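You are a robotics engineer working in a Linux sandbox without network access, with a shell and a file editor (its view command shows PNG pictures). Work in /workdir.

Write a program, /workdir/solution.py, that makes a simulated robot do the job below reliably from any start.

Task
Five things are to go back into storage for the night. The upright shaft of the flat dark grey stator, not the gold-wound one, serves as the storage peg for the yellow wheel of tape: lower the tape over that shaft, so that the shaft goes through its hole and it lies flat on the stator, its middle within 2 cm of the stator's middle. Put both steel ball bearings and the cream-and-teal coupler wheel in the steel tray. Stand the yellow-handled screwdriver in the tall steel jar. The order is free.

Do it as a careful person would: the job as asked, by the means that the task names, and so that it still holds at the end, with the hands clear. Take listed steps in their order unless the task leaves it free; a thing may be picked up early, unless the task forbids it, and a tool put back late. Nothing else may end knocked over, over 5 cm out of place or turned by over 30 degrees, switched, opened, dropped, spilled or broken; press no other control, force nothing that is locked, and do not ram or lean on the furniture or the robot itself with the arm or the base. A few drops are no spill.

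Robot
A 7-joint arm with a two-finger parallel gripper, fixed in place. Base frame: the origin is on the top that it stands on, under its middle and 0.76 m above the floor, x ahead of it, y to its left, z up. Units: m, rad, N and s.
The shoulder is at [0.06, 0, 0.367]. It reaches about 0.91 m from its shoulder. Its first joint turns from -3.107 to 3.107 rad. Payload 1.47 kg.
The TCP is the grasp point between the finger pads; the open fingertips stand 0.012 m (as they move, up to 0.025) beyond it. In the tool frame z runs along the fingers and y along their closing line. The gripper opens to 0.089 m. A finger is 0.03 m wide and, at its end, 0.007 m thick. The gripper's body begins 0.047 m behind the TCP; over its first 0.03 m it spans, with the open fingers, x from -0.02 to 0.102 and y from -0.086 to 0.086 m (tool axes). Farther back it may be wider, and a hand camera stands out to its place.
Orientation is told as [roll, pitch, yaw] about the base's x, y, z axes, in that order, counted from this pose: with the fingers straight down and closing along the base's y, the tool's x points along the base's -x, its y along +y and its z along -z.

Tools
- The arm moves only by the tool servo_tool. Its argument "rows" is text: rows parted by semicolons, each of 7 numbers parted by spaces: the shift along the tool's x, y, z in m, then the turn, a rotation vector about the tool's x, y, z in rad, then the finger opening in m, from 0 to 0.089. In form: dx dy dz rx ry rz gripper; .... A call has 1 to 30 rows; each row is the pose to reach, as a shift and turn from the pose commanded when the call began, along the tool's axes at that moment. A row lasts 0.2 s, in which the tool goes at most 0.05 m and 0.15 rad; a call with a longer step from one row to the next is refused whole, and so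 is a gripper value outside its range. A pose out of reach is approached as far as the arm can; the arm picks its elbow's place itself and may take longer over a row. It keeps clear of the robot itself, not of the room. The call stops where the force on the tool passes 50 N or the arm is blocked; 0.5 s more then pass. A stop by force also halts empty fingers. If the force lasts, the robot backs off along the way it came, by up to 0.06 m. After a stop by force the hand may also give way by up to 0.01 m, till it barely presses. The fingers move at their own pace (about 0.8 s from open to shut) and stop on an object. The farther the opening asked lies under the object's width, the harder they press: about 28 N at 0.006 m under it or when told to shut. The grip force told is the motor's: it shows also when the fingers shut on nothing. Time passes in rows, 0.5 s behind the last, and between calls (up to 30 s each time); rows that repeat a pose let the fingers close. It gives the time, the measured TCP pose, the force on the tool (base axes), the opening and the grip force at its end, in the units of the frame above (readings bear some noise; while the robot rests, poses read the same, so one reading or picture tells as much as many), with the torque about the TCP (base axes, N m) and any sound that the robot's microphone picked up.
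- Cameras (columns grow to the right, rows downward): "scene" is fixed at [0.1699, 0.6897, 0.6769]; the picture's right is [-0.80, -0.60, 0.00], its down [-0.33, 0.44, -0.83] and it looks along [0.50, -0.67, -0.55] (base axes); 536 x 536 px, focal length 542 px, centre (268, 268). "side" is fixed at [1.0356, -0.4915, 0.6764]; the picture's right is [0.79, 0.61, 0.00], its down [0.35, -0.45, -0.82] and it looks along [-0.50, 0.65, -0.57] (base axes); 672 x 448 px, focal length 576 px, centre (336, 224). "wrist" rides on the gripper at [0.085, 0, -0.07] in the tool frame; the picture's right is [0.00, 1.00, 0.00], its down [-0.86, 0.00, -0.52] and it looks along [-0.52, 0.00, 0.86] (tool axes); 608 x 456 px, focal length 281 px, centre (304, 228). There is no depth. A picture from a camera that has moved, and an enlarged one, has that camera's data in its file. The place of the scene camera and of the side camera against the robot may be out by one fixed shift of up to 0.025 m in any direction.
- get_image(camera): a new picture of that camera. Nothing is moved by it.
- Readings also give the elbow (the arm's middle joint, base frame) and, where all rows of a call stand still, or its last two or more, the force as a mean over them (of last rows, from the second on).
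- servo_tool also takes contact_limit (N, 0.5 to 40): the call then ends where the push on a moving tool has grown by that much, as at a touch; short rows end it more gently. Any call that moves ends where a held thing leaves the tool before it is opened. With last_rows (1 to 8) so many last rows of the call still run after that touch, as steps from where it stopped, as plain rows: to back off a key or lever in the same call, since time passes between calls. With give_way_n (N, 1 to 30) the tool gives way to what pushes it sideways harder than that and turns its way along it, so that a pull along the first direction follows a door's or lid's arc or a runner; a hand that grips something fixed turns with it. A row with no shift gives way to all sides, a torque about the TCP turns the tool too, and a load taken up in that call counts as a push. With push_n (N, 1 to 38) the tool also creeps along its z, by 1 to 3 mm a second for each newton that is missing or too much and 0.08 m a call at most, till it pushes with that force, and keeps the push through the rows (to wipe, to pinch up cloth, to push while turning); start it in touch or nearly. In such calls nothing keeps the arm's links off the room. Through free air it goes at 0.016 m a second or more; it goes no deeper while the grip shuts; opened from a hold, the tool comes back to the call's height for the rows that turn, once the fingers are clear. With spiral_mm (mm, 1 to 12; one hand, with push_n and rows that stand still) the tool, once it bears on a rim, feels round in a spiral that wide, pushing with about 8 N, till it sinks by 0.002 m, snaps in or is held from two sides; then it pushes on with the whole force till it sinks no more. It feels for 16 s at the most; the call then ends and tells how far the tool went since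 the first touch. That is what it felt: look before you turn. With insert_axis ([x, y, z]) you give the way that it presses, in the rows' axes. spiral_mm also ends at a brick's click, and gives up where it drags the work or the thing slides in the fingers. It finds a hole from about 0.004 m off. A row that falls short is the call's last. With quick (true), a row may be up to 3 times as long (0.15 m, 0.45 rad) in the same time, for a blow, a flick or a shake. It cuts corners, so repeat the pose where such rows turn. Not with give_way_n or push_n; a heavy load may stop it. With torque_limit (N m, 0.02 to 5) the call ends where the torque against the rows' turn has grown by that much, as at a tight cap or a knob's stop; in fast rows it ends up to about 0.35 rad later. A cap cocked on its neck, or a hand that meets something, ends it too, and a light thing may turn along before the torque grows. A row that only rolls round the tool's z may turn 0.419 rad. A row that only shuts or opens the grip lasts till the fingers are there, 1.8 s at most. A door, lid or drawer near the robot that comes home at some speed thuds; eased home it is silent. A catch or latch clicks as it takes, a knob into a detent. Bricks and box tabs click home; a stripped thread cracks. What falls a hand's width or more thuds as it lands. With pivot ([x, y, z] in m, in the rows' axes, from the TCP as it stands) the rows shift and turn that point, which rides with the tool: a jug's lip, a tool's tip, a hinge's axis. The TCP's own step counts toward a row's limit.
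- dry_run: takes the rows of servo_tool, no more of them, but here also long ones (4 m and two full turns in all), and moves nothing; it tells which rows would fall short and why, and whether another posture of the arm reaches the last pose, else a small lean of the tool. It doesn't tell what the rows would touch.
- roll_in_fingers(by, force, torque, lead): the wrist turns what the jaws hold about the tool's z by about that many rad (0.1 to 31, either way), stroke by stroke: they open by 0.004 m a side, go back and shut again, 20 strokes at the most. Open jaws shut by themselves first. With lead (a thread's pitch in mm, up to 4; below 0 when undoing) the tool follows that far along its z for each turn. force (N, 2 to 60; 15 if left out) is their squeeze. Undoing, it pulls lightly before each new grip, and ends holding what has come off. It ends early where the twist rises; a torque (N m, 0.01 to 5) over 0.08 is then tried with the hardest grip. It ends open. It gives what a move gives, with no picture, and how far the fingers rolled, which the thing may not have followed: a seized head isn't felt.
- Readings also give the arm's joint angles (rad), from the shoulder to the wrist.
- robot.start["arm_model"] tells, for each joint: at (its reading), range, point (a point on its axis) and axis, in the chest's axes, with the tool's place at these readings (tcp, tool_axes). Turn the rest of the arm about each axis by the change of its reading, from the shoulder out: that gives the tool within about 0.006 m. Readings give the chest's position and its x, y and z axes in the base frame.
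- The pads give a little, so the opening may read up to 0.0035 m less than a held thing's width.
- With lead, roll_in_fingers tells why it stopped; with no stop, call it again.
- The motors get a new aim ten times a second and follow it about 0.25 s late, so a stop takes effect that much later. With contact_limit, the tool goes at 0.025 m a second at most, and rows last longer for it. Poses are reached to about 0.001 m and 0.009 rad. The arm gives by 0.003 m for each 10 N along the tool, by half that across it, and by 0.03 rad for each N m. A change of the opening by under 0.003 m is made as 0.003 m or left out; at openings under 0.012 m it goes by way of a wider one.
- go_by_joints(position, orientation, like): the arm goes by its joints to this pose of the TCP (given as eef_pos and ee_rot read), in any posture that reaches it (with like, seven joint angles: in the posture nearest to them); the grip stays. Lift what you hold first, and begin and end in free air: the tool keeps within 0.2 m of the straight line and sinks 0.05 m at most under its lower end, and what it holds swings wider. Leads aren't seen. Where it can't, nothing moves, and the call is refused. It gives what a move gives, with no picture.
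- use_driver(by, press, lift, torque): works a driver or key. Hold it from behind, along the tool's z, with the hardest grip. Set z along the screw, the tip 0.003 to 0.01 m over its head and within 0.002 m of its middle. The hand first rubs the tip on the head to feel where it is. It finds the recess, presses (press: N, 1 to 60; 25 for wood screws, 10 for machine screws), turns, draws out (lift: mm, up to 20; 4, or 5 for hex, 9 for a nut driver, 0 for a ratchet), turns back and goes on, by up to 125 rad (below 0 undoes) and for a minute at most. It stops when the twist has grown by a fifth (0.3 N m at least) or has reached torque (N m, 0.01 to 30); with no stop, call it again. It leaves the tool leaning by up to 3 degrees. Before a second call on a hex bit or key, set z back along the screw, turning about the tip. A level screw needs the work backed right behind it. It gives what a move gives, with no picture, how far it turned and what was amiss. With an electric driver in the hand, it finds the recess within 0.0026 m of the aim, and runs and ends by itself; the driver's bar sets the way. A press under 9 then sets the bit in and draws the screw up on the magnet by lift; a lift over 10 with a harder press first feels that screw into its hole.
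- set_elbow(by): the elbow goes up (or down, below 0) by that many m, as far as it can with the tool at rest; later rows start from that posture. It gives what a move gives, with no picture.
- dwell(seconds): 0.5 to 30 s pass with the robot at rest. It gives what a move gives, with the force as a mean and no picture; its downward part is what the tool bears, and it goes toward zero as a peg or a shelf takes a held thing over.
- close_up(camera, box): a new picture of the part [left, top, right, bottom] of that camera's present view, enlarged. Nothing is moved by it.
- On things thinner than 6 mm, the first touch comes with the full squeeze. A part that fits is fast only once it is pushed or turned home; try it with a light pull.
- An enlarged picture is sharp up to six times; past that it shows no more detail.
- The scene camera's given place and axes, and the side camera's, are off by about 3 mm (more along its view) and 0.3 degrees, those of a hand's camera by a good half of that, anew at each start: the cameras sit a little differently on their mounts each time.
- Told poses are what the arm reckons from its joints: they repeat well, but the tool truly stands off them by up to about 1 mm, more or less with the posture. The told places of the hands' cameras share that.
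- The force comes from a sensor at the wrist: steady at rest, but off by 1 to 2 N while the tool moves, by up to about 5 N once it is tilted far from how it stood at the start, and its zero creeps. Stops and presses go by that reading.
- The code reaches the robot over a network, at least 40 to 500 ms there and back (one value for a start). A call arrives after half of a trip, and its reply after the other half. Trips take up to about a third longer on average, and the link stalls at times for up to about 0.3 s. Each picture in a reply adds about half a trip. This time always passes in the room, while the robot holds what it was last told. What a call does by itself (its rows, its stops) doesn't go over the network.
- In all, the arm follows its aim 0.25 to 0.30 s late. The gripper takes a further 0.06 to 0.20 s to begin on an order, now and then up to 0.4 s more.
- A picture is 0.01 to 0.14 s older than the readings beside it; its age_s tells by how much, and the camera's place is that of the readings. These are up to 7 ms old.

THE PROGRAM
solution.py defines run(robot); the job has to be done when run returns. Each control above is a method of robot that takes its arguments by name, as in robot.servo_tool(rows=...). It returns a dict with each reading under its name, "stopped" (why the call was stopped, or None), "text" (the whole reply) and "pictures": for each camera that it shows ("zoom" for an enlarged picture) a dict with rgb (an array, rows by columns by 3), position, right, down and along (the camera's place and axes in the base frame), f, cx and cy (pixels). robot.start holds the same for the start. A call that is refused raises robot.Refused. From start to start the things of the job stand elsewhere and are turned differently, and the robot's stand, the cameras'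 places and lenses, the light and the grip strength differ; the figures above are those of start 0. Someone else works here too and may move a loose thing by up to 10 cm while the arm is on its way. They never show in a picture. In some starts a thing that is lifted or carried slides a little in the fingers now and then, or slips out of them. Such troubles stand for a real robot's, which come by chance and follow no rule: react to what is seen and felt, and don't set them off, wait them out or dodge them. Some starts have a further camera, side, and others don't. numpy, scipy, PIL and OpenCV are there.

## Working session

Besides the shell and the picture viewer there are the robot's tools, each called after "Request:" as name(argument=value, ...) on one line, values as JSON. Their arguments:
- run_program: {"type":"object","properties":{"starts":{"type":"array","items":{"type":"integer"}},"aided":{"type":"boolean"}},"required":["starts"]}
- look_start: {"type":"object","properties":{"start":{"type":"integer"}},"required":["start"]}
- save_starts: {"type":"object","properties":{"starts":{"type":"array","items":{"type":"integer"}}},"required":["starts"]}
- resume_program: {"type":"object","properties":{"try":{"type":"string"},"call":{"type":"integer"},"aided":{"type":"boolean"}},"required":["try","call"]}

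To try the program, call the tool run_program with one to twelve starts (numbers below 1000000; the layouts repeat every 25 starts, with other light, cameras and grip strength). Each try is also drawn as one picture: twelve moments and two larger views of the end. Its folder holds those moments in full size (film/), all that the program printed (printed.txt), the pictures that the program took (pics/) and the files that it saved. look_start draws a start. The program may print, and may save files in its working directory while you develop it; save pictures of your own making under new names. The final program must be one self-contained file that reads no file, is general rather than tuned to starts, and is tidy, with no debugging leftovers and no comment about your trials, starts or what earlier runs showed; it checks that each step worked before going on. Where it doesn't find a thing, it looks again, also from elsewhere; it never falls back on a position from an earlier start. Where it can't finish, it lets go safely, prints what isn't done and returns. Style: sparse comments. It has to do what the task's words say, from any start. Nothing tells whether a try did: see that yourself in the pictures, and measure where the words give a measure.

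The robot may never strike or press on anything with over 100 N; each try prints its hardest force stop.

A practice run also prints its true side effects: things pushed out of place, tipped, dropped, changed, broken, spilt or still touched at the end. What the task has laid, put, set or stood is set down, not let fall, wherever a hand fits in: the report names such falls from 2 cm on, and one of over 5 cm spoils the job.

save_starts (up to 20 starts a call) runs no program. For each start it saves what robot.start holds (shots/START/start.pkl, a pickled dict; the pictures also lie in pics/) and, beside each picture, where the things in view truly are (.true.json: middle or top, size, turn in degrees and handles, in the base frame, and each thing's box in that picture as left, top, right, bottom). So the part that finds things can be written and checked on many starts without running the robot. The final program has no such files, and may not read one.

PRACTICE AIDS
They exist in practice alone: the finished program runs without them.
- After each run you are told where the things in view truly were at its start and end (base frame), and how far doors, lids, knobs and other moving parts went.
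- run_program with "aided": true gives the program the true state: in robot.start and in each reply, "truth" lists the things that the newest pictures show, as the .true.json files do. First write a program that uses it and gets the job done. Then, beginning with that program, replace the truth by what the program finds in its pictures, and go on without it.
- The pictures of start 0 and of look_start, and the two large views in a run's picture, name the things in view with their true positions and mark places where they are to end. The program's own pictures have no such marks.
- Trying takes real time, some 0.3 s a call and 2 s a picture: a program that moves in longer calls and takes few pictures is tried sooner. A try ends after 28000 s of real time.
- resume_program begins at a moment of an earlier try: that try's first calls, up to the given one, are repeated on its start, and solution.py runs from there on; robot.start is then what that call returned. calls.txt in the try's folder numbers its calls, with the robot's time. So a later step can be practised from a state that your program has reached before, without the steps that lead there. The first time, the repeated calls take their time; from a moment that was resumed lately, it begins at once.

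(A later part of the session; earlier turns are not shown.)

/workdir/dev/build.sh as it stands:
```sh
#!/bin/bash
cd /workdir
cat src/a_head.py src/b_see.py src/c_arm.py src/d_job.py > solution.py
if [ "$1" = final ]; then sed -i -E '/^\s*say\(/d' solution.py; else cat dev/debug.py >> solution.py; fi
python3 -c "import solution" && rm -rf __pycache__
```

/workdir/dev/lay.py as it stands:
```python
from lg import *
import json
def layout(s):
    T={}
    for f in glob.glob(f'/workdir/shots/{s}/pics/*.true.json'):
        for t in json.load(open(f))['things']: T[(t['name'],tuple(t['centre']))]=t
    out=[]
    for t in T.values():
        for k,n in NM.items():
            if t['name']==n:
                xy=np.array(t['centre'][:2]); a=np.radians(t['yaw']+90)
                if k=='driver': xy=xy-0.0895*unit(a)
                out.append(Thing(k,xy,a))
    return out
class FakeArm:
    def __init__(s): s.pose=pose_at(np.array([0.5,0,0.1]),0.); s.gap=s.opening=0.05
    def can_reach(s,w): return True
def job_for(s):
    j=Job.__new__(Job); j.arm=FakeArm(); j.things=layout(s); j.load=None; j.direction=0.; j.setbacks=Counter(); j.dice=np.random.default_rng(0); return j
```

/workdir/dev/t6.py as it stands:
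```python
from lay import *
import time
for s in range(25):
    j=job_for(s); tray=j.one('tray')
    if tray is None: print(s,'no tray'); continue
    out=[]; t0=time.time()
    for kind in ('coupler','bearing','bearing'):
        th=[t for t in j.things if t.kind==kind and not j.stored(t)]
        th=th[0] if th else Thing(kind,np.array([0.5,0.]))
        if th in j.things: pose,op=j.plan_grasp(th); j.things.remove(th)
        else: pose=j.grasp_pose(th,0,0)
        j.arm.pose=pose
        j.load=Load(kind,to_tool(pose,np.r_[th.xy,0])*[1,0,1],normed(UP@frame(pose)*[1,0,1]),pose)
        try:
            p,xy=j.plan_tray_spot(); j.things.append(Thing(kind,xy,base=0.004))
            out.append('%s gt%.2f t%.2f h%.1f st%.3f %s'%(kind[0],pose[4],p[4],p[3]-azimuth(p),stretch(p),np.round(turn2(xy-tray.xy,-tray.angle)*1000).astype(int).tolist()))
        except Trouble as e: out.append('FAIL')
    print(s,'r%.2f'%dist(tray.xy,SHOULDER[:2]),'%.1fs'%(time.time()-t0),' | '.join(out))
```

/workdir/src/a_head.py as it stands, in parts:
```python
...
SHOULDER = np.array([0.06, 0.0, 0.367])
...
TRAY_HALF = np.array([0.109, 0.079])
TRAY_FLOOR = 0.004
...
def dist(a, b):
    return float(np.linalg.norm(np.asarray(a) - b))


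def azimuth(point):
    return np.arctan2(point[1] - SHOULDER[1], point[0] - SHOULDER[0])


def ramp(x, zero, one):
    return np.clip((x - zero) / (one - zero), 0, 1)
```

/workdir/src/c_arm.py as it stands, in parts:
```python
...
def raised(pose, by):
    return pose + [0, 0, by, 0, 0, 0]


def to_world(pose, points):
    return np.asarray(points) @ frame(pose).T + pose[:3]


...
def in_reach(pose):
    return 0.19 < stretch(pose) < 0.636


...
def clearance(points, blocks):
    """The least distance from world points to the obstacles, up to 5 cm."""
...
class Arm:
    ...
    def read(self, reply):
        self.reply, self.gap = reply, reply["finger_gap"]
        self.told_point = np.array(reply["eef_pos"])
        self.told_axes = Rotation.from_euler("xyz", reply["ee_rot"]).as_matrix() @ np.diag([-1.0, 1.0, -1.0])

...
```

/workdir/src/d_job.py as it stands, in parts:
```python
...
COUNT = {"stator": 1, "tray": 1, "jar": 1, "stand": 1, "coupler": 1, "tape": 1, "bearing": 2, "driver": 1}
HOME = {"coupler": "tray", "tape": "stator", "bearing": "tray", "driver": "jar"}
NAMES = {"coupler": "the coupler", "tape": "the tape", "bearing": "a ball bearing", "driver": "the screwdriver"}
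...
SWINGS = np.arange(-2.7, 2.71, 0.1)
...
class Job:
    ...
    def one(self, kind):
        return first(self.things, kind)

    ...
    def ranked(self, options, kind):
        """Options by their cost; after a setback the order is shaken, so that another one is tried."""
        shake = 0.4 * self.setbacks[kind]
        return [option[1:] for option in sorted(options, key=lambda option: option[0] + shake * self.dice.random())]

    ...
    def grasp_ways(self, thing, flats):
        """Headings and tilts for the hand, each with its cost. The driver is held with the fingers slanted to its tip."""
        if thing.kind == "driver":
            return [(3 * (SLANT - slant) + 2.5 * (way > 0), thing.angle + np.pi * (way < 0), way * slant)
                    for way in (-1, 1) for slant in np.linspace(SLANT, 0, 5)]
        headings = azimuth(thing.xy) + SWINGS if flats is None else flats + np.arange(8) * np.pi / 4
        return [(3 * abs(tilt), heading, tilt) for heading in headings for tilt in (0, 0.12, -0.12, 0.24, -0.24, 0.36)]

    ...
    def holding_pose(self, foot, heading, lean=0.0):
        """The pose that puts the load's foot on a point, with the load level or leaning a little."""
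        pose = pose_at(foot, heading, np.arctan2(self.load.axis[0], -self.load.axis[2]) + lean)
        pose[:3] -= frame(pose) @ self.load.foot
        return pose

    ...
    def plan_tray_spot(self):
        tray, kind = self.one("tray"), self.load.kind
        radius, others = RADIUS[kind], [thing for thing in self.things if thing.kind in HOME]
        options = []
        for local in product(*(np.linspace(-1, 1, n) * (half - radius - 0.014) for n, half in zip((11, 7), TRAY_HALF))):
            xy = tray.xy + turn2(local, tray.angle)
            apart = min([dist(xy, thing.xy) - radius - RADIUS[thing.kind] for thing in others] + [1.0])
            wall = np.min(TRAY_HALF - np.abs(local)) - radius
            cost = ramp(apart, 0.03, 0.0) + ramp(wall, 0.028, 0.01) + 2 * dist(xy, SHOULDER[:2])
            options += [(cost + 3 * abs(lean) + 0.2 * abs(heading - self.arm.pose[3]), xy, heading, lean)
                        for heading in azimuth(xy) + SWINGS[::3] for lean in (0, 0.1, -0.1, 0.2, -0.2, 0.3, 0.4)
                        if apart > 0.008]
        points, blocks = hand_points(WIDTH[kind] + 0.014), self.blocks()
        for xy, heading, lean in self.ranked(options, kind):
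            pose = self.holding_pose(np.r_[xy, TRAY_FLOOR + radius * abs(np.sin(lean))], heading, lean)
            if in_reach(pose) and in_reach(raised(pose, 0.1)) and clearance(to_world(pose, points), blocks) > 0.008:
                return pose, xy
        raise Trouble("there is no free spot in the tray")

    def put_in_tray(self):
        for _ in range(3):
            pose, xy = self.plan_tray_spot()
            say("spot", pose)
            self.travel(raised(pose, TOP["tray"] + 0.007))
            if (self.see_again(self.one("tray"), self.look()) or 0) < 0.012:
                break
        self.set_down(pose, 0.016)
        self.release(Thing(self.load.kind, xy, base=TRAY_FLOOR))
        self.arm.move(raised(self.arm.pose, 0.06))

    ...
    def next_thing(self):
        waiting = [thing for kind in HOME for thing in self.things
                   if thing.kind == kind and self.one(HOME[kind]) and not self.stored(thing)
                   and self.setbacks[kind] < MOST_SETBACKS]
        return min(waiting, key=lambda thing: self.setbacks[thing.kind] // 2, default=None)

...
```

```bash
cd /workdir; python3 - <<'EOF'
import re
p='src/d_job.py'; s=open(p).read()
s=s.replace("for n, half in zip((11, 7), TRAY_HALF))):","for n, half in zip((13, 9), TRAY_HALF))):")
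s=s.replace("""                        for heading in azimuth(xy) + SWINGS[::3] for lean in (0, 0.1, -0.1, 0.2, -0.2, 0.3, 0.4)
                        if apart > 0.008]""","""                        for heading in azimuth(xy) + SWINGS[::3] for lean in np.arange(-2, 8) / 10 if apart > 0.008]""")
s=s.replace("""or 0) < 0.012:""","""or 0) < 0.018:""")
open(p,'w').write(s)
EOF
cd dev; python3 t6.py
```

```text
0 r0.71 1.0s c gt0.00 t0.00 h0.3 st0.594 [46, 10] | b gt0.00 t0.10 h0.3 st0.629 [-13, -25] | b gt0.00 t0.20 h-0.3 st0.633 [-40, 25]
1 r0.69 1.0s c gt0.00 t0.00 h0.0 st0.579 [46, 10] | b gt0.00 t0.00 h0.0 st0.634 [-13, -25] | b gt0.00 t0.20 h0.3 st0.631 [-53, 25]
2 r0.78 1.5s c gt0.00 t0.10 h0.0 st0.636 [46, -10] | b gt0.00 t0.40 h0.3 st0.626 [-13, -25] | b gt0.00 t0.40 h-0.6 st0.636 [13, 37]
3 r0.66 0.8s c gt0.00 t0.00 h0.0 st0.544 [46, -10] | b gt0.00 t0.00 h0.9 st0.618 [-26, 25] | b gt0.00 t0.00 h1.2 st0.617 [-26, -37]
4 r0.72 0.9s c gt0.00 t0.00 h0.0 st0.605 [46, 10] | b gt0.00 t0.20 h0.0 st0.628 [-26, -25] | b gt0.00 t0.00 h1.2 st0.626 [26, -37]
5 r0.66 0.9s c gt0.00 t0.00 h-0.3 st0.544 [46, -10] | b gt0.00 t0.00 h0.3 st0.617 [-26, -25] | b gt0.00 t0.00 h1.5 st0.605 [-13, 37]
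6 r0.71 1.0s c gt0.00 t0.00 h-0.3 st0.594 [46, -10] | b gt0.00 t0.10 h-0.6 st0.633 [-13, 25] | b gt0.00 t0.20 h0.3 st0.632 [-40, -25]
7 r0.77 1.4s c gt0.00 t0.10 h0.3 st0.624 [-46, -10] | b gt0.00 t0.40 h0.6 st0.635 [13, 25] | b gt0.00 t0.60 h-0.3 st0.631 [53, -25]
8 r0.65 1.0s c gt0.00 t0.00 h0.3 st0.562 [-23, -20] | b gt0.00 t0.00 h0.0 st0.570 [53, -25] | b gt0.00 t0.00 h-0.9 st0.613 [26, 25]
9 r0.76 1.5s c gt0.00 t0.00 h0.0 st0.632 [58, 10] | b gt0.00 t0.30 h0.0 st0.631 [-13, -25] | b gt0.00 t0.60 h-0.3 st0.626 [-53, 25]
10 r0.78 1.5s c gt0.00 t0.10 h0.0 st0.636 [-46, -10] | b gt0.00 t0.40 h0.3 st0.635 [13, 25] | b gt0.00 t0.70 h-0.3 st0.633 [53, -25]
11 r0.76 1.2s c gt0.00 t0.00 h0.3 st0.632 [58, -10] | b gt0.00 t0.30 h0.3 st0.635 [-13, 0] | b gt0.00 t0.20 h-1.2 st0.636 [40, 37]
12 r0.62 0.7s c gt0.00 t0.00 h-0.3 st0.504 [-46, 20] | b gt0.00 t0.00 h0.3 st0.568 [26, 25] | b gt-0.24 t-0.24 h1.5 st0.602 [26, -37]
13 r0.78 2.0s c gt0.00 t0.10 h0.0 st0.632 [46, 10] | b gt0.00 t0.40 h0.0 st0.634 [-13, -25] | FAIL
14 r0.71 0.9s c gt0.00 t0.00 h-0.3 st0.594 [46, -10] | b gt0.00 t0.10 h0.3 st0.630 [-13, 25] | b gt0.00 t0.20 h0.3 st0.632 [-40, -25]
15 r0.76 1.3s c gt0.00 t0.00 h0.0 st0.635 [58, 10] | b gt0.00 t0.30 h0.3 st0.635 [-13, -25] | b gt0.00 t0.20 h1.2 st0.634 [40, -37]
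16 r0.66 0.9s c gt0.00 t0.00 h0.0 st0.543 [46, 10] | b gt0.00 t0.00 h0.3 st0.617 [-26, -12] | b gt0.00 t0.00 h1.2 st0.628 [-40, 37]
17 r0.71 1.0s c gt0.00 t0.00 h0.9 st0.598 [46, 20] | b gt0.00 t0.10 h0.3 st0.630 [-13, -25] | b gt0.00 t0.00 h1.5 st0.588 [53, -37]
18 r0.67 0.9s c gt0.00 t0.00 h0.0 st0.556 [46, -10] | b gt0.00 t0.00 h1.2 st0.625 [-26, -25] | b gt0.00 t0.00 h-1.2 st0.623 [-13, 37]
19 r0.67 0.9s c gt0.00 t0.00 h0.0 st0.556 [46, -10] | b gt0.00 t0.00 h0.3 st0.628 [-26, 25] | b gt0.00 t0.00 h1.8 st0.629 [-26, -37]
20 r0.66 1.0s c gt0.00 t0.00 h-0.3 st0.544 [46, -10] | b gt0.00 t0.00 h0.3 st0.617 [-26, -25] | b gt0.00 t0.00 h1.5 st0.605 [-13, 37]
21 r0.76 1.0s c gt0.00 t0.00 h0.0 st0.632 [58, 10] | b gt0.00 t0.30 h0.0 st0.631 [-13, 0] | b gt0.24 t0.24 h1.2 st0.632 [40, -37]
22 r0.66 1.0s c gt0.00 t0.00 h1.5 st0.545 [46, 20] | b gt0.00 t0.00 h0.0 st0.604 [-13, -25] | b gt0.00 t0.00 h0.3 st0.631 [-40, 25]
23 r0.71 1.0s c gt0.00 t0.00 h0.0 st0.594 [46, -10] | b gt0.00 t0.10 h0.3 st0.630 [-13, 25] | b gt-0.12 t0.18 h0.3 st0.635 [-40, -25]
24 r0.76 1.5s c gt0.00 t0.00 h-0.3 st0.632 [58, 10] | b gt0.00 t0.30 h0.0 st0.631 [-13, -25] | b gt0.00 t0.60 h-0.3 st0.626 [-53, 25]
```

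```bash
cd /workdir/dev; sed -i "s/for kind in ('coupler','bearing','bearing'):/for kind in sys.argv[1:]:/" t6.py; python3 t6.py bearing bearing coupler; python3 t6.py bearing coupler bearing | grep -E 'r0.7[5-9]'
```

```text
0 r0.71 1.0s b gt0.00 t0.00 h0.3 st0.588 [53, -25] | b gt0.00 t0.00 h0.3 st0.628 [13, 25] | c gt0.00 t0.20 h0.0 st0.634 [-46, -20]
1 r0.69 1.0s b gt0.00 t0.00 h0.0 st0.569 [53, -25] | b gt0.00 t0.00 h0.3 st0.614 [13, 25] | c gt0.00 t0.10 h0.6 st0.633 [-35, -20]
2 r0.78 1.4s b gt0.00 t0.10 h0.6 st0.631 [53, -25] | b gt0.00 t0.30 h0.0 st0.634 [13, 25] | c gt0.00 t0.50 h0.0 st0.636 [-46, -10]
3 r0.66 1.0s b gt0.00 t0.00 h0.9 st0.540 [53, 25] | b gt0.00 t0.00 h1.2 st0.578 [13, -25] | c gt0.00 t0.00 h0.9 st0.625 [-35, 20]
4 r0.72 1.0s b gt0.00 t0.00 h0.0 st0.600 [53, -25] | b gt0.00 t0.00 h0.3 st0.626 [26, 25] | c gt0.00 t0.20 h0.0 st0.634 [-35, -20]
5 r0.66 1.0s b gt0.00 t0.00 h0.3 st0.539 [53, -25] | b gt0.00 t0.00 h0.3 st0.579 [13, 25] | c gt0.00 t0.00 h-0.3 st0.636 [-46, -10]
6 r0.71 1.1s b gt0.00 t0.00 h-0.9 st0.588 [53, -25] | b gt0.00 t0.00 h-0.6 st0.628 [13, 25] | c gt0.00 t0.20 h0.0 st0.634 [-46, -20]
7 r0.77 1.1s b gt0.00 t0.00 h0.3 st0.631 [-66, 25] | b gt0.00 t0.10 h0.3 st0.632 [-40, -25] | c gt0.00 t0.30 h0.0 st0.633 [12, 20]
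8 r0.65 1.0s b gt0.00 t0.00 h0.0 st0.559 [-13, -25] | b gt0.00 t0.00 h0.0 st0.570 [53, -25] | c gt0.00 t0.00 h0.3 st0.609 [-46, 30]
9 r0.76 1.1s b gt0.00 t0.00 h-0.3 st0.625 [66, 25] | b gt0.00 t0.10 h0.6 st0.630 [40, -25] | c gt0.00 t0.30 h0.0 st0.627 [-12, 20]
10 r0.78 1.3s b gt0.00 t0.10 h0.6 st0.635 [-53, -12] | b gt0.00 t0.30 h0.3 st0.628 [-13, 25] | c gt0.00 t0.50 h-0.3 st0.635 [35, -20]
11 r0.76 1.2s b gt0.00 t0.00 h0.3 st0.625 [66, -25] | b gt0.00 t0.10 h-0.3 st0.627 [40, 25] | c gt0.00 t0.20 h0.6 st0.636 [12, -20]
12 r0.62 0.7s b gt0.00 t0.00 h0.3 st0.497 [-53, 25] | b gt-0.24 t-0.24 h0.9 st0.595 [-13, -25] | c gt0.00 t0.00 h-0.3 st0.587 [46, 20]
13 r0.78 1.4s b gt0.00 t0.10 h0.9 st0.633 [53, 25] | b gt0.00 t0.30 h0.3 st0.632 [13, -25] | c gt0.00 t0.50 h0.0 st0.634 [-46, 10]
14 r0.71 0.9s b gt0.00 t0.00 h0.3 st0.588 [53, -12] | b gt0.00 t0.00 h1.5 st0.629 [13, 37] | c gt0.00 t0.20 h0.0 st0.623 [-35, -20]
15 r0.76 1.1s b gt0.00 t0.00 h0.3 st0.625 [66, -25] | b gt0.00 t0.10 h-0.3 st0.631 [40, 25] | c gt0.00 t0.30 h0.3 st0.631 [-12, -20]
16 r0.66 0.9s b gt0.00 t0.00 h0.3 st0.538 [53, 0] | b gt0.00 t0.00 h0.9 st0.602 [-13, 25] | c gt0.00 t0.00 h0.6 st0.625 [-35, -20]
17 r0.71 1.0s b gt0.00 t0.00 h0.3 st0.591 [53, 0] | b gt0.00 t0.10 h0.3 st0.633 [-13, 12] | c gt0.00 t0.00 h1.5 st0.628 [12, -40]
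18 r0.67 0.9s b gt0.00 t0.00 h1.2 st0.548 [53, -25] | b gt0.00 t0.00 h0.0 st0.595 [13, 25] | c gt0.00 t0.00 h-0.6 st0.633 [-35, -20]
19 r0.67 0.9s b gt0.00 t0.00 h0.3 st0.550 [53, 25] | b gt0.00 t0.00 h0.6 st0.590 [13, -25] | c gt0.00 t0.00 h0.9 st0.636 [-35, 20]
20 r0.66 1.0s b gt0.00 t0.00 h0.3 st0.539 [53, -25] | b gt0.00 t0.00 h0.3 st0.579 [13, 25] | c gt0.00 t0.00 h-0.3 st0.636 [-46, -10]
21 r0.76 1.0s b gt0.00 t0.00 h0.0 st0.625 [66, 0] | b gt0.24 t0.24 h0.3 st0.635 [0, -25] | c gt0.00 t0.50 h0.0 st0.634 [-58, 20]
22 r0.66 1.0s b gt0.00 t0.00 h0.0 st0.539 [53, -12] | b gt0.00 t0.00 h0.3 st0.592 [0, 25] | c gt0.00 t0.00 h1.5 st0.625 [-35, -30]
23 r0.71 0.9s b gt0.00 t0.00 h0.3 st0.588 [53, -12] | b gt-0.12 t-0.12 h1.8 st0.635 [0, 25] | c gt0.00 t0.20 h0.0 st0.634 [-46, -20]
24 r0.76 1.2s b gt0.00 t0.00 h0.3 st0.625 [66, -25] | b gt0.00 t0.10 h0.3 st0.627 [40, 25] | c gt0.00 t0.30 h0.0 st0.627 [-12, -20]
2 r0.78 2.1s b gt0.00 t0.10 h0.6 st0.631 [53, -25] | c gt0.00 t0.40 h0.0 st0.628 [-12, 10] | FAIL
7 r0.77 1.6s b gt0.00 t0.00 h0.3 st0.631 [-66, 25] | c gt0.00 t0.20 h-0.3 st0.635 [-12, -20] | b gt0.00 t0.50 h0.3 st0.632 [40, 25]
9 r0.76 1.6s b gt0.00 t0.00 h-0.3 st0.625 [66, 25] | c gt0.00 t0.20 h0.0 st0.627 [12, -20] | b gt0.00 t0.50 h0.0 st0.634 [-53, 12]
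10 r0.78 2.0s b gt0.00 t0.10 h0.6 st0.635 [-53, -12] | c gt0.00 t0.30 h0.0 st0.635 [0, 20] | FAIL
11 r0.76 1.5s b gt0.00 t0.00 h0.3 st0.625 [66, -25] | c gt0.00 t0.20 h0.0 st0.627 [12, 20] | b gt0.00 t0.50 h0.0 st0.634 [-53, -12]
13 r0.78 2.2s b gt0.00 t0.10 h0.9 st0.633 [53, 25] | c gt0.00 t0.30 h0.0 st0.634 [0, -10] | FAIL
15 r0.76 1.5s b gt0.00 t0.00 h0.3 st0.625 [66, -25] | c gt0.00 t0.20 h0.0 st0.631 [12, 20] | b gt0.00 t0.50 h0.0 st0.635 [-53, -12]
21 r0.76 1.0s b gt0.00 t0.00 h0.0 st0.625 [66, 0] | c gt0.00 t0.30 h0.0 st0.627 [-12, 20] | b gt0.24 t0.24 h1.2 st0.632 [40, -37]
24 r0.76 1.7s b gt0.00 t0.00 h0.3 st0.625 [66, -25] | c gt0.00 t0.20 h0.0 st0.627 [12, 20] | b gt0.00 t0.50 h0.0 st0.634 [-53, -12]
```

```bash
cd /workdir; python3 - <<'EOF'
p='src/d_job.py'; s=open(p).read()
s=s.replace('''HOME = {"coupler": "tray", "tape": "stator", "bearing": "tray", "driver": "jar"}''','''HOME = {"bearing": "tray", "coupler": "tray", "tape": "stator", "driver": "jar"}''')
s=s.replace('''        return [(3 * abs(tilt), heading, tilt) for heading in headings for tilt in (0, 0.12, -0.12, 0.24, -0.24, 0.36)]''',
'''        # A far tray is reached with a tilted hand, so the coupler, which goes in last, is gripped that way.
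        wanted = 0.36 * ramp(dist(self.one("tray").xy, SHOULDER[:2]), 0.68, 0.77) if thing.kind == "coupler" else 0.0
        return [(3 * abs(tilt - wanted), heading, tilt) for heading in headings for tilt in 0.12 * np.arange(-2, 4)]''')
s=s.replace('''lean in np.arange(-2, 8) / 10 if apart > 0.008]''','''lean in np.arange(-2, 8) / 10 if apart > 0.005]''')
s=s.replace('''        for xy, heading, lean in self.ranked(options, kind):
            pose = self.holding_pose(np.r_[xy, TRAY_FLOOR + radius * abs(np.sin(lean))], heading, lean)
            if in_reach(pose) and in_reach(raised(pose, 0.1)) and clearance(to_world(pose, points), blocks) > 0.008:''',
'''        for room, (xy, heading, lean) in product((0.008, 0.003), self.ranked(options, kind)):
            pose = self.holding_pose(np.r_[xy, TRAY_FLOOR + radius * abs(np.sin(lean))], heading, lean)
            if in_reach(pose) and in_reach(raised(pose, 0.1)) and clearance(to_world(pose, points), blocks) > room:''')
s=s.replace("self.setbacks[thing.kind] // 2","self.setbacks[thing.kind] // 4")
open(p,'w').write(s)
EOF
cd dev; python3 t6.py bearing bearing coupler | cut -c1-200; python3 t6.py coupler bearing bearing | grep -E 'r0.7[5-9]'; ./build.sh
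```

```text
0 r0.71 1.1s b gt0.00 t0.00 h0.3 st0.588 [53, -25] | b gt0.00 t0.00 h0.3 st0.628 [13, 25] | c gt0.12 t0.22 h0.3 st0.635 [-46, -20]
1 r0.69 1.1s b gt0.00 t0.00 h0.0 st0.569 [53, -25] | b gt0.00 t0.00 h0.3 st0.614 [13, 25] | c gt0.00 t0.10 h0.6 st0.633 [-35, -20]
2 r0.78 1.3s b gt0.00 t0.10 h0.6 st0.631 [53, -25] | b gt0.00 t0.30 h0.0 st0.634 [13, 25] | c gt0.36 t0.56 h0.0 st0.632 [-46, -10]
3 r0.66 1.1s b gt0.00 t0.00 h0.9 st0.540 [53, 25] | b gt0.00 t0.00 h1.2 st0.578 [13, -25] | c gt0.00 t0.00 h0.9 st0.625 [-35, 20]
4 r0.72 1.0s b gt0.00 t0.00 h0.0 st0.600 [53, -25] | b gt0.00 t0.00 h0.3 st0.626 [26, 25] | c gt0.12 t0.22 h0.0 st0.632 [-35, -20]
5 r0.66 1.0s b gt0.00 t0.00 h0.3 st0.539 [53, -25] | b gt0.00 t0.00 h0.3 st0.579 [13, 25] | c gt0.00 t0.00 h-0.3 st0.636 [-46, -10]
6 r0.71 1.1s b gt0.00 t0.00 h-0.9 st0.588 [53, -25] | b gt0.00 t0.00 h-0.6 st0.628 [13, 25] | c gt0.12 t0.22 h0.3 st0.635 [-46, -20]
7 r0.77 1.0s b gt0.00 t0.00 h0.3 st0.631 [-66, 25] | b gt0.00 t0.10 h0.3 st0.632 [-40, -25] | c gt0.36 t0.36 h0.3 st0.631 [12, 20]
8 r0.65 1.1s b gt0.00 t0.00 h0.0 st0.559 [-13, -25] | b gt0.00 t0.00 h0.0 st0.570 [53, -25] | c gt0.00 t0.00 h0.3 st0.609 [-46, 30]
9 r0.76 1.1s b gt0.00 t0.00 h-0.3 st0.625 [66, 25] | b gt0.00 t0.10 h0.6 st0.630 [40, -25] | c gt0.36 t0.36 h0.0 st0.633 [-23, 20]
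10 r0.78 1.2s b gt0.00 t0.10 h0.6 st0.635 [-53, -12] | b gt0.00 t0.30 h0.3 st0.628 [-13, 25] | c gt0.36 t0.46 h-0.3 st0.636 [23, -20]
11 r0.76 1.1s b gt0.00 t0.00 h0.3 st0.625 [66, -25] | b gt0.00 t0.10 h-0.3 st0.627 [40, 25] | c gt0.36 t0.36 h0.0 st0.632 [-23, -10]
12 r0.62 0.7s b gt0.00 t0.00 h0.3 st0.497 [-53, 25] | b gt-0.24 t-0.24 h0.9 st0.595 [-13, -25] | c gt0.00 t0.00 h-0.3 st0.587 [46, 20]
13 r0.78 1.3s b gt0.00 t0.10 h0.9 st0.633 [53, 25] | b gt0.00 t0.30 h0.3 st0.632 [13, -25] | c gt0.36 t0.56 h-0.3 st0.633 [-46, 20]
14 r0.71 0.9s b gt0.00 t0.00 h0.3 st0.588 [53, -12] | b gt0.00 t0.00 h1.5 st0.629 [13, 37] | c gt0.12 t0.22 h0.0 st0.621 [-35, -20]
15 r0.76 1.1s b gt0.00 t0.00 h0.3 st0.625 [66, -25] | b gt0.00 t0.10 h-0.3 st0.631 [40, 25] | c gt0.36 t0.36 h0.0 st0.634 [-23, -10]
16 r0.66 0.9s b gt0.00 t0.00 h0.3 st0.538 [53, 0] | b gt0.00 t0.00 h0.9 st0.602 [-13, 25] | c gt0.00 t0.00 h0.6 st0.625 [-35, -20]
17 r0.71 1.1s b gt0.00 t0.00 h0.3 st0.591 [53, 0] | b gt0.00 t0.10 h0.3 st0.633 [-13, 12] | c gt0.12 t0.12 h1.5 st0.627 [12, -40]
18 r0.67 1.0s b gt0.00 t0.00 h1.2 st0.548 [53, -25] | b gt0.00 t0.00 h0.0 st0.595 [13, 25] | c gt0.00 t0.00 h-0.6 st0.633 [-35, -20]
19 r0.67 1.0s b gt0.00 t0.00 h0.3 st0.550 [53, 25] | b gt0.00 t0.00 h0.6 st0.590 [13, -25] | c gt0.00 t0.00 h0.9 st0.636 [-35, 20]
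20 r0.66 1.1s b gt0.00 t0.00 h0.3 st0.539 [53, -25] | b gt0.00 t0.00 h0.3 st0.579 [13, 25] | c gt0.00 t0.00 h-0.3 st0.636 [-46, -10]
21 r0.76 0.9s b gt0.00 t0.00 h0.0 st0.625 [66, 0] | b gt0.24 t0.24 h0.3 st0.635 [0, -25] | c gt0.36 t0.36 h0.0 st0.588 [23, 20]
22 r0.66 1.0s b gt0.00 t0.00 h0.0 st0.539 [53, -12] | b gt0.00 t0.00 h0.3 st0.592 [0, 25] | c gt0.00 t0.00 h1.5 st0.625 [-35, -30]
23 r0.71 0.9s b gt0.00 t0.00 h0.3 st0.588 [53, -12] | b gt-0.12 t-0.12 h1.8 st0.635 [0, 25] | c gt0.12 t0.22 h0.3 st0.635 [-46, -20]
24 r0.76 1.1s b gt0.00 t0.00 h0.3 st0.625 [66, -25] | b gt0.00 t0.10 h0.3 st0.627 [40, 25] | c gt0.36 t0.36 h0.0 st0.632 [-23, -10]
2 r0.78 1.7s c gt0.36 t0.36 h0.0 st0.583 [46, -10] | b gt0.00 t0.40 h0.3 st0.626 [-13, -25] | b gt0.00 t0.40 h-0.6 st0.636 [13, 37]
7 r0.77 1.6s c gt0.36 t0.36 h0.3 st0.574 [-46, -10] | b gt0.00 t0.40 h0.6 st0.635 [13, 25] | b gt0.00 t0.60 h-0.3 st0.631 [53, -25]
9 r0.76 1.3s c gt0.36 t0.36 h0.0 st0.565 [46, 20] | b gt0.00 t0.30 h0.0 st0.631 [-13, -25] | b gt0.00 t-0.10 h1.8 st0.633 [53, -37]
10 r0.78 1.8s c gt0.36 t0.36 h0.0 st0.583 [-46, -10] | b gt0.00 t0.40 h0.3 st0.635 [13, 25] | b gt0.00 t0.70 h-0.3 st0.633 [53, -25]
11 r0.76 1.2s c gt0.36 t0.36 h0.3 st0.568 [46, -20] | b gt0.00 t0.30 h0.0 st0.632 [-13, 25] | b gt0.00 t0.10 h-1.2 st0.630 [53, 37]
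13 r0.78 2.7s c gt0.36 t0.36 h0.0 st0.579 [46, 10] | b gt0.00 t0.40 h0.0 st0.634 [-13, -25] | b gt0.00 t0.40 h0.0 st0.634 [-26, 25]
15 r0.76 1.4s c gt0.36 t0.36 h0.0 st0.569 [46, 20] | b gt0.00 t0.30 h0.3 st0.635 [-13, -25] | b gt0.00 t-0.10 h1.8 st0.632 [53, -37]
21 r0.76 1.1s c gt0.36 t0.36 h0.0 st0.565 [46, 20] | b gt0.00 t0.30 h0.0 st0.631 [-13, -25] | b gt0.24 t0.24 h1.2 st0.632 [40, -37]
24 r0.76 1.4s c gt0.36 t0.36 h0.0 st0.565 [46, 20] | b gt0.00 t0.30 h0.0 st0.631 [-13, -25] | b gt0.00 t-0.10 h1.8 st0.633 [53, -37]
```

Request:
run_program(starts=[8,9,10,11,12,13], aided=true)

```text
start 8: the program ran to its end; ended at 283 s after 116 calls; force stops 0; side effects: none; picture: runs/012_start8/film.png
truly, at the start (base frame, m): insulating tape roll middle [0.609, -0.292, 0.009], turned -46.0 degrees; half-stripped stator middle [0.547, -0.146, 0.013], turned -37.0 degrees; ball bearing middle [0.353, -0.353, 0.005], turned -107.0 degrees; steel parts tray middle [0.468, -0.511, 0.018], turned 136.0 degrees; ball bearing middle [0.33, -0.447, 0.005], turned 3.0 degrees; mixer coupler middle [0.483, -0.268, 0.013], turned 47.0 degrees; yellow screwdriver middle [0.261, -0.21, 0.008], turned 25.0 degrees; steel mixer jar middle [0.588, -0.657, 0.061], turned -149.0 degrees; blue pipe stand middle [0.723, -0.245, 0.048], turned -45.0 degrees
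truly, at the end (base frame, m): insulating tape roll middle [0.548, -0.148, 0.034], turned -46.0 degrees; half-stripped stator middle [0.547, -0.146, 0.013], turned -37.0 degrees; ball bearing middle [0.46, -0.481, 0.009], turned -106.0 degrees; steel parts tray middle [0.468, -0.511, 0.018], turned 136.0 degrees; ball bearing middle [0.413, -0.527, 0.009], turned 12.0 degrees; mixer coupler middle [0.524, -0.497, 0.017], turned 38.0 degrees; yellow screwdriver middle [0.551, -0.676, 0.113], turned 59.0 degrees; steel mixer jar middle [0.588, -0.657, 0.061], turned -149.0 degrees; blue pipe stand middle [0.723, -0.245, 0.048], turned -45.0 degrees; 128 mm rewound stator middle [0.728, -0.241, 0.131], turned -45.0 degrees; rotor shell middle [0.728, -0.241, 0.12], turned -45.0 degrees; corrugated card pad middle [0.708, -0.361, 0.002], turned -45.0 degrees; marker cap middle [0.629, -0.217, 0.006], turned -90.0 degrees; stator shaft middle [0.547, -0.146, 0.046], slid to 0.0 (shut 0.0, open 0.01); test probe middle [0.378, -0.14, 0.003], turned 45.0 degrees; test probe middle [0.397, -0.131, 0.003], turned 45.0 degrees
truly, parts that move: stator shaft slides from 0 (shut) to 10 (open) mm: 0 at the start, 0 to 0 on the way, 0 at the end; blue motor shaft turns from 0 (shut) to 360 (open) degrees: -0 at the start, -0 to -0 on the way, -0 at the end; brown motor shaft turns from 0 (shut) to 360 (open) degrees: -0 at the start, -0 to -0 on the way, -0 at the end
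Not done: the screwdriver was not seen at its place at the jar.

start 9: the program ran to its end; ended at 230 s after 112 calls; force stops 0; side effects: none; picture: runs/012_start9/film.png
truly, at the start (base frame, m): insulating tape roll middle [0.737, 0.161, 0.009], turned -102.0 degrees; half-stripped stator middle [0.59, 0.284, 0.013], turned 8.0 degrees; ball bearing middle [0.63, 0.013, 0.005], turned -24.0 degrees; steel parts tray middle [0.82, -0.01, 0.018], turned 90.0 degrees; ball bearing middle [0.33, 0.182, 0.005], turned -102.0 degrees; mixer coupler middle [0.636, -0.064, 0.013], turned 61.0 degrees; yellow screwdriver middle [0.433, 0.036, 0.008], turned 70.0 degrees; steel mixer jar middle [0.84, 0.148, 0.062], turned 0.0 degrees; blue pipe stand middle [0.785, 0.338, 0.048], turned 0.0 degrees; test probe middle [0.466, 0.168, 0.003], turned 90.0 degrees; test probe middle [0.473, 0.188, 0.003], turned 90.0 degrees; test lead middle [0.41, 0.288, 0.028]; stator shaft middle [0.59, 0.284, 0.046], slid to 0.0 (shut 0.0, open 0.01); test lead middle [0.419, 0.298, 0.03]
truly, at the end (base frame, m): insulating tape roll middle [0.587, 0.281, 0.034], turned -105.0 degrees; half-stripped stator middle [0.59, 0.284, 0.013], turned 8.0 degrees; ball bearing middle [0.765, 0.018, 0.009], turned -24.0 degrees; steel parts tray middle [0.82, -0.01, 0.018], turned 90.0 degrees; ball bearing middle [0.763, -0.039, 0.009], turned -52.0 degrees; mixer coupler middle [0.83, -0.003, 0.017], turned 67.0 degrees; yellow screwdriver middle [0.826, 0.106, 0.113], turned 57.0 degrees; steel mixer jar middle [0.84, 0.148, 0.062], turned 0.0 degrees; blue pipe stand middle [0.785, 0.338, 0.048], turned 0.0 degrees; 128 mm rewound stator middle [0.785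, 0.344, 0.131], turned 0.0 degrees; rotor shell middle [0.785, 0.344, 0.12], turned 0.0 degrees; stator shaft middle [0.59, 0.284, 0.046], slid to 0.0 (shut 0.0, open 0.01); blue motor shaft middle [0.649, 0.415, 0.077], turned to -0.0 degrees (shut 0.0, open 360.0); marker cap middle [0.698, 0.291, 0.006], turned -45.0 degrees; test bulb middle [0.51, 0.464, 0.1], turned 12.0 degrees; 124 mm rewound stator middle [0.515, 0.576, 0.263], turned 0.0 degrees
truly, parts that move: stator shaft slides from 0 (shut) to 10 (open) mm: 0 at the start, 0 to 0 on the way, 0 at the end; sound bar power key slides from 0 (shut) to 2 (open) mm: -0 at the start, -0 to -0 on the way, -0 at the end; blue motor shaft turns from 0 (shut) to 360 (open) degrees: -0 at the start, -0 to -0 on the way, -0 at the end

start 10: the program ran to its end; ended at 340 s after 159 calls; force stops 0; side effects: none; picture: runs/012_start10/film.png
truly, at the start (base frame, m): insulating tape roll middle [0.628, 0.173, 0.009], turned 106.0 degrees; half-stripped stator middle [0.49, 0.284, 0.013], turned 8.0 degrees; ball bearing middle [0.408, -0.062, 0.005], turned 38.0 degrees; steel parts tray middle [0.839, 0.004, 0.018], turned -91.0 degrees; ball bearing middle [0.363, 0.127, 0.005], turned -125.0 degrees; mixer coupler middle [0.518, -0.014, 0.013], turned -158.0 degrees; yellow screwdriver middle [0.333, 0.036, 0.008], turned 70.0 degrees; steel mixer jar middle [0.869, 0.174, 0.061], turned 53.0 degrees; blue pipe stand middle [0.685, 0.338, 0.048], turned 0.0 degrees; test probe middle [0.366, 0.168, 0.003], turned 90.0 degrees
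truly, at the end (base frame, m): insulating tape roll middle [0.49, 0.284, 0.034], turned 122.0 degrees; half-stripped stator middle [0.49, 0.284, 0.013], turned 8.0 degrees; ball bearing middle [0.834, -0.005, 0.009], turned -18.0 degrees; steel parts tray middle [0.839, 0.004, 0.018], turned -91.0 degrees; ball bearing middle [0.77, -0.006, 0.009], turned -109.0 degrees; mixer coupler middle [0.837, 0.028, 0.022], turned -157.0 degrees; yellow screwdriver middle [0.868, 0.133, 0.112], turned 47.0 degrees; steel mixer jar middle [0.869, 0.174, 0.061], turned 53.0 degrees; blue pipe stand middle [0.685, 0.338, 0.048], turned 0.0 degrees; corrugated card pad middle [0.756, 0.246, 0.002], turned 0.0 degrees; 128 mm rewound stator middle [0.685, 0.344, 0.131], turned 0.0 degrees; rotor shell middle [0.685, 0.344, 0.12], turned 0.0 degrees; marker cap middle [0.598, 0.291, 0.006], turned -45.0 degrees; stator shaft middle [0.49, 0.284, 0.046], slid to -0.0 (shut 0.0, open 0.01)
truly, parts that move: stator shaft slides from 0 (shut) to 10 (open) mm: 0 at the start, 0 to 0 on the way, -0 at the end; blue motor shaft turns from 0 (shut) to 360 (open) degrees: -0 at the start, -0 to -0 on the way, -0 at the end; brown motor shaft turns from 0 (shut) to 360 (open) degrees: -0 at the start, -0 to -0 on the way, -0 at the end
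Not done: a ball bearing was not seen at its place at the tray.
TROUBLE bearing it is not in the fingers True

start 11: the program ran to its end; ended at 235 s after 109 calls; force stops 0; side effects: none; picture: runs/012_start11/film.png
truly, at the start (base frame, m): insulating tape roll middle [0.671, 0.127, 0.009], turned 94.0 degrees; half-stripped stator middle [0.59, 0.284, 0.013], turned 8.0 degrees; ball bearing middle [0.37, 0.133, 0.005], turned -174.0 degrees; steel parts tray middle [0.82, -0.01, 0.018], turned 90.0 degrees; ball bearing middle [0.538, -0.083, 0.005], turned -125.0 degrees; mixer coupler middle [0.649, 0.045, 0.013], turned 104.0 degrees; yellow screwdriver middle [0.433, 0.036, 0.008], turned 70.0 degrees; steel mixer jar middle [0.804, 0.138, 0.061], turned 1.0 degrees; blue pipe stand middle [0.785, 0.338, 0.048], turned 0.0 degrees; test probe middle [0.466, 0.168, 0.003], turned 90.0 degrees; test probe middle [0.473, 0.188, 0.003], turned 90.0 degrees; test lead middle [0.41, 0.288, 0.028]; charging cable middle [0.244, 0.256, 0.029]; test lead middle [0.419, 0.298, 0.03]; charging cable plug middle [0.187, 0.269, 0.055], turned -17.0 degrees
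truly, at the end (base frame, m): insulating tape roll middle [0.588, 0.284, 0.034], turned 99.0 degrees; half-stripped stator middle [0.59, 0.284, 0.013], turned 8.0 degrees; ball bearing middle [0.782, 0.015, 0.009], turned -160.0 degrees; steel parts tray middle [0.82, -0.01, 0.018], turned 90.0 degrees; ball bearing middle [0.764, -0.032, 0.009], turned -123.0 degrees; mixer coupler middle [0.841, -0.029, 0.017], turned 65.0 degrees; yellow screwdriver middle [0.799, 0.098, 0.114], turned 85.0 degrees; steel mixer jar middle [0.804, 0.138, 0.061], turned 1.0 degrees; blue pipe stand middle [0.785, 0.338, 0.048], turned 0.0 degrees; 128 mm rewound stator middle [0.785, 0.344, 0.131], turned 0.0 degrees; rotor shell middle [0.785, 0.344, 0.12], turned 0.0 degrees; stator shaft middle [0.59, 0.284, 0.046], slid to 0.0 (shut 0.0, open 0.01); blue motor shaft middle [0.649, 0.415, 0.077], turned to -0.0 degrees (shut 0.0, open 360.0); marker cap middle [0.698, 0.291, 0.006], turned -45.0 degrees; test bulb middle [0.51, 0.464, 0.1], turned 12.0 degrees; corrugated card pad middle [0.856, 0.246, 0.002], turned 0.0 degrees
truly, parts that move: stator shaft slides from 0 (shut) to 10 (open) mm: 0 at the start, 0 to 0 on the way, 0 at the end; blue motor shaft turns from 0 (shut) to 360 (open) degrees: -0 at the start, -0 to -0 on the way, -0 at the end

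start 12: the program ran to its end; ended at 648 s after 267 calls; force stops 0; side effects: none; picture: runs/012_start12/film.png
truly, at the start (base frame, m): insulating tape roll middle [0.261, -0.423, 0.009], turned -134.0 degrees; half-stripped stator middle [0.477, -0.145, 0.013], turned -37.0 degrees; ball bearing middle [0.487, -0.324, 0.005], turned 47.0 degrees; steel parts tray middle [0.412, -0.514, 0.018], turned -120.0 degrees; ball bearing middle [0.272, -0.044, 0.005], turned -148.0 degrees; mixer coupler middle [0.192, -0.378, 0.013], turned -49.0 degrees; yellow screwdriver middle [0.191, -0.21, 0.008], turned 25.0 degrees; steel mixer jar middle [0.683, -0.491, 0.061], turned -55.0 degrees; blue pipe stand middle [0.653, -0.245, 0.048], turned -45.0 degrees; split pin packet middle [0.618, 0.123, 0.278], turned -25.0 degrees; 130 mm rewound stator middle [0.54, 0.21, 0.338], turned -45.0 degrees; 130 mm burnt stator middle [0.54, 0.21, 0.312], turned 1.0 degrees; 130 mm old stator middle [0.54, 0.21, 0.287], turned -35.0 degrees; 124 mm rewound stator middle [0.63, 0.114, 0.263], turned -45.0 degrees; 130 mm old stator middle [0.54, 0.21, 0.262], turned -178.0 degrees; 124 mm burnt stator middle [0.629, 0.115, 0.237], turned -61.0 degrees
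truly, at the end (base frame, m): insulating tape roll middle [0.474, -0.147, 0.034], turned -136.0 degrees; half-stripped stator middle [0.477, -0.145, 0.013], turned -37.0 degrees; ball bearing middle [0.375, -0.467, 0.009], turned 45.0 degrees; steel parts tray middle [0.412, -0.514, 0.018], turned -120.0 degrees; ball bearing middle [0.387, -0.53, 0.009], turned -149.0 degrees; mixer coupler middle [0.462, -0.521, 0.017], turned -47.0 degrees; yellow screwdriver middle [0.184, -0.212, 0.008], turned 26.0 degrees; steel mixer jar middle [0.67, -0.447, 0.061], turned -60.0 degrees; blue pipe stand middle [0.653, -0.245, 0.048], turned -45.0 degrees
truly, parts that move: stator shaft slides from 0 (shut) to 10 (open) mm: 0 at the start, 0 to 0 on the way, 0 at the end; blue motor shaft turns from 0 (shut) to 360 (open) degrees: -0 at the start, -0 to -0 on the way, -0 at the end; sound bar power key slides from 0 (shut) to 2 (open) mm: -0 at the start, -0 to -0 on the way, -0 at the end
Stopped early: the arm fell short
Not done: the screwdriver was not seen at its place at the jar.
TROUBLE driver it did not come to rest where it should True
TROUBLE driver it did not come to rest where it should True
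TROUBLE driver it did not come to rest where it should True
TROUBLE driver it did not come to rest where it should True

start 13: the program ran to its end; ended at 258 s after 138 calls; force stops 0; side effects: none; picture: runs/012_start13/film.png
truly, at the start (base frame, m): insulating tape roll middle [0.714, 0.192, 0.009], turned 164.0 degrees; half-stripped stator middle [0.59, 0.284, 0.013], turned 8.0 degrees; ball bearing middle [0.608, 0.169, 0.005], turned 79.0 degrees; steel parts tray middle [0.836, -0.025, 0.018], turned 72.0 degrees; ball bearing middle [0.664, 0.107, 0.005], turned -113.0 degrees; mixer coupler middle [0.606, -0.08, 0.013], turned -149.0 degrees; yellow screwdriver middle [0.433, 0.036, 0.008], turned 70.0 degrees; steel mixer jar middle [0.848, 0.154, 0.062], turned -95.0 degrees; blue pipe stand middle [0.894, 0.359, 0.049], turned 2.0 degrees; 130 mm rewound stator middle [0.384, 0.58, 0.338], turned 0.0 degrees; 130 mm burnt stator middle [0.384, 0.58, 0.312], turned 46.0 degrees; split pin packet middle [0.5, 0.574, 0.278], turned 20.0 degrees; 130 mm old stator middle [0.383, 0.581, 0.287], turned 10.0 degrees; 124 mm rewound stator middle [0.515, 0.576, 0.263], turned 0.0 degrees; 130 mm old stator middle [0.383, 0.58, 0.262], turned -133.0 degrees; 124 mm burnt stator middle [0.514, 0.576, 0.237], turned -17.0 degrees
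truly, at the end (base frame, m): insulating tape roll middle [0.591, 0.283, 0.034], turned 165.0 degrees; half-stripped stator middle [0.59, 0.284, 0.013], turned 8.0 degrees; ball bearing middle [0.778, -0.03, 0.009], turned 121.0 degrees; steel parts tray middle [0.836, -0.025, 0.018], turned 72.0 degrees; ball bearing middle [0.829, 0.003, 0.009], turned -107.0 degrees; mixer coupler middle [0.871, -0.055, 0.017], turned -178.0 degrees; yellow screwdriver middle [0.834, 0.115, 0.113], turned 121.0 degrees; steel mixer jar middle [0.847, 0.154, 0.062], turned -95.0 degrees; blue pipe stand middle [0.894, 0.359, 0.049], turned 2.0 degrees; test probe middle [0.466, 0.168, 0.003], turned 90.0 degrees; stator shaft middle [0.59, 0.284, 0.046], slid to 0.0 (shut 0.0, open 0.01); test probe middle [0.473, 0.188, 0.003], turned 90.0 degrees; marker cap middle [0.698, 0.291, 0.006], turned -45.0 degrees; corrugated card pad middle [0.856, 0.246, 0.001], turned 0.0 degrees
truly, parts that move: sound bar power key slides from 0 (shut) to 2 (open) mm: -0 at the start, -0 to -0 on the way, -0 at the end; stator shaft slides from 0 (shut) to 10 (open) mm: 0 at the start, 0 to 0 on the way, 0 at the end; blue motor shaft turns from 0 (shut) to 360 (open) degrees: -0 at the start, -0 to -0 on the way, -0 at the end
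TROUBLE bearing it is not in the fingers True
```

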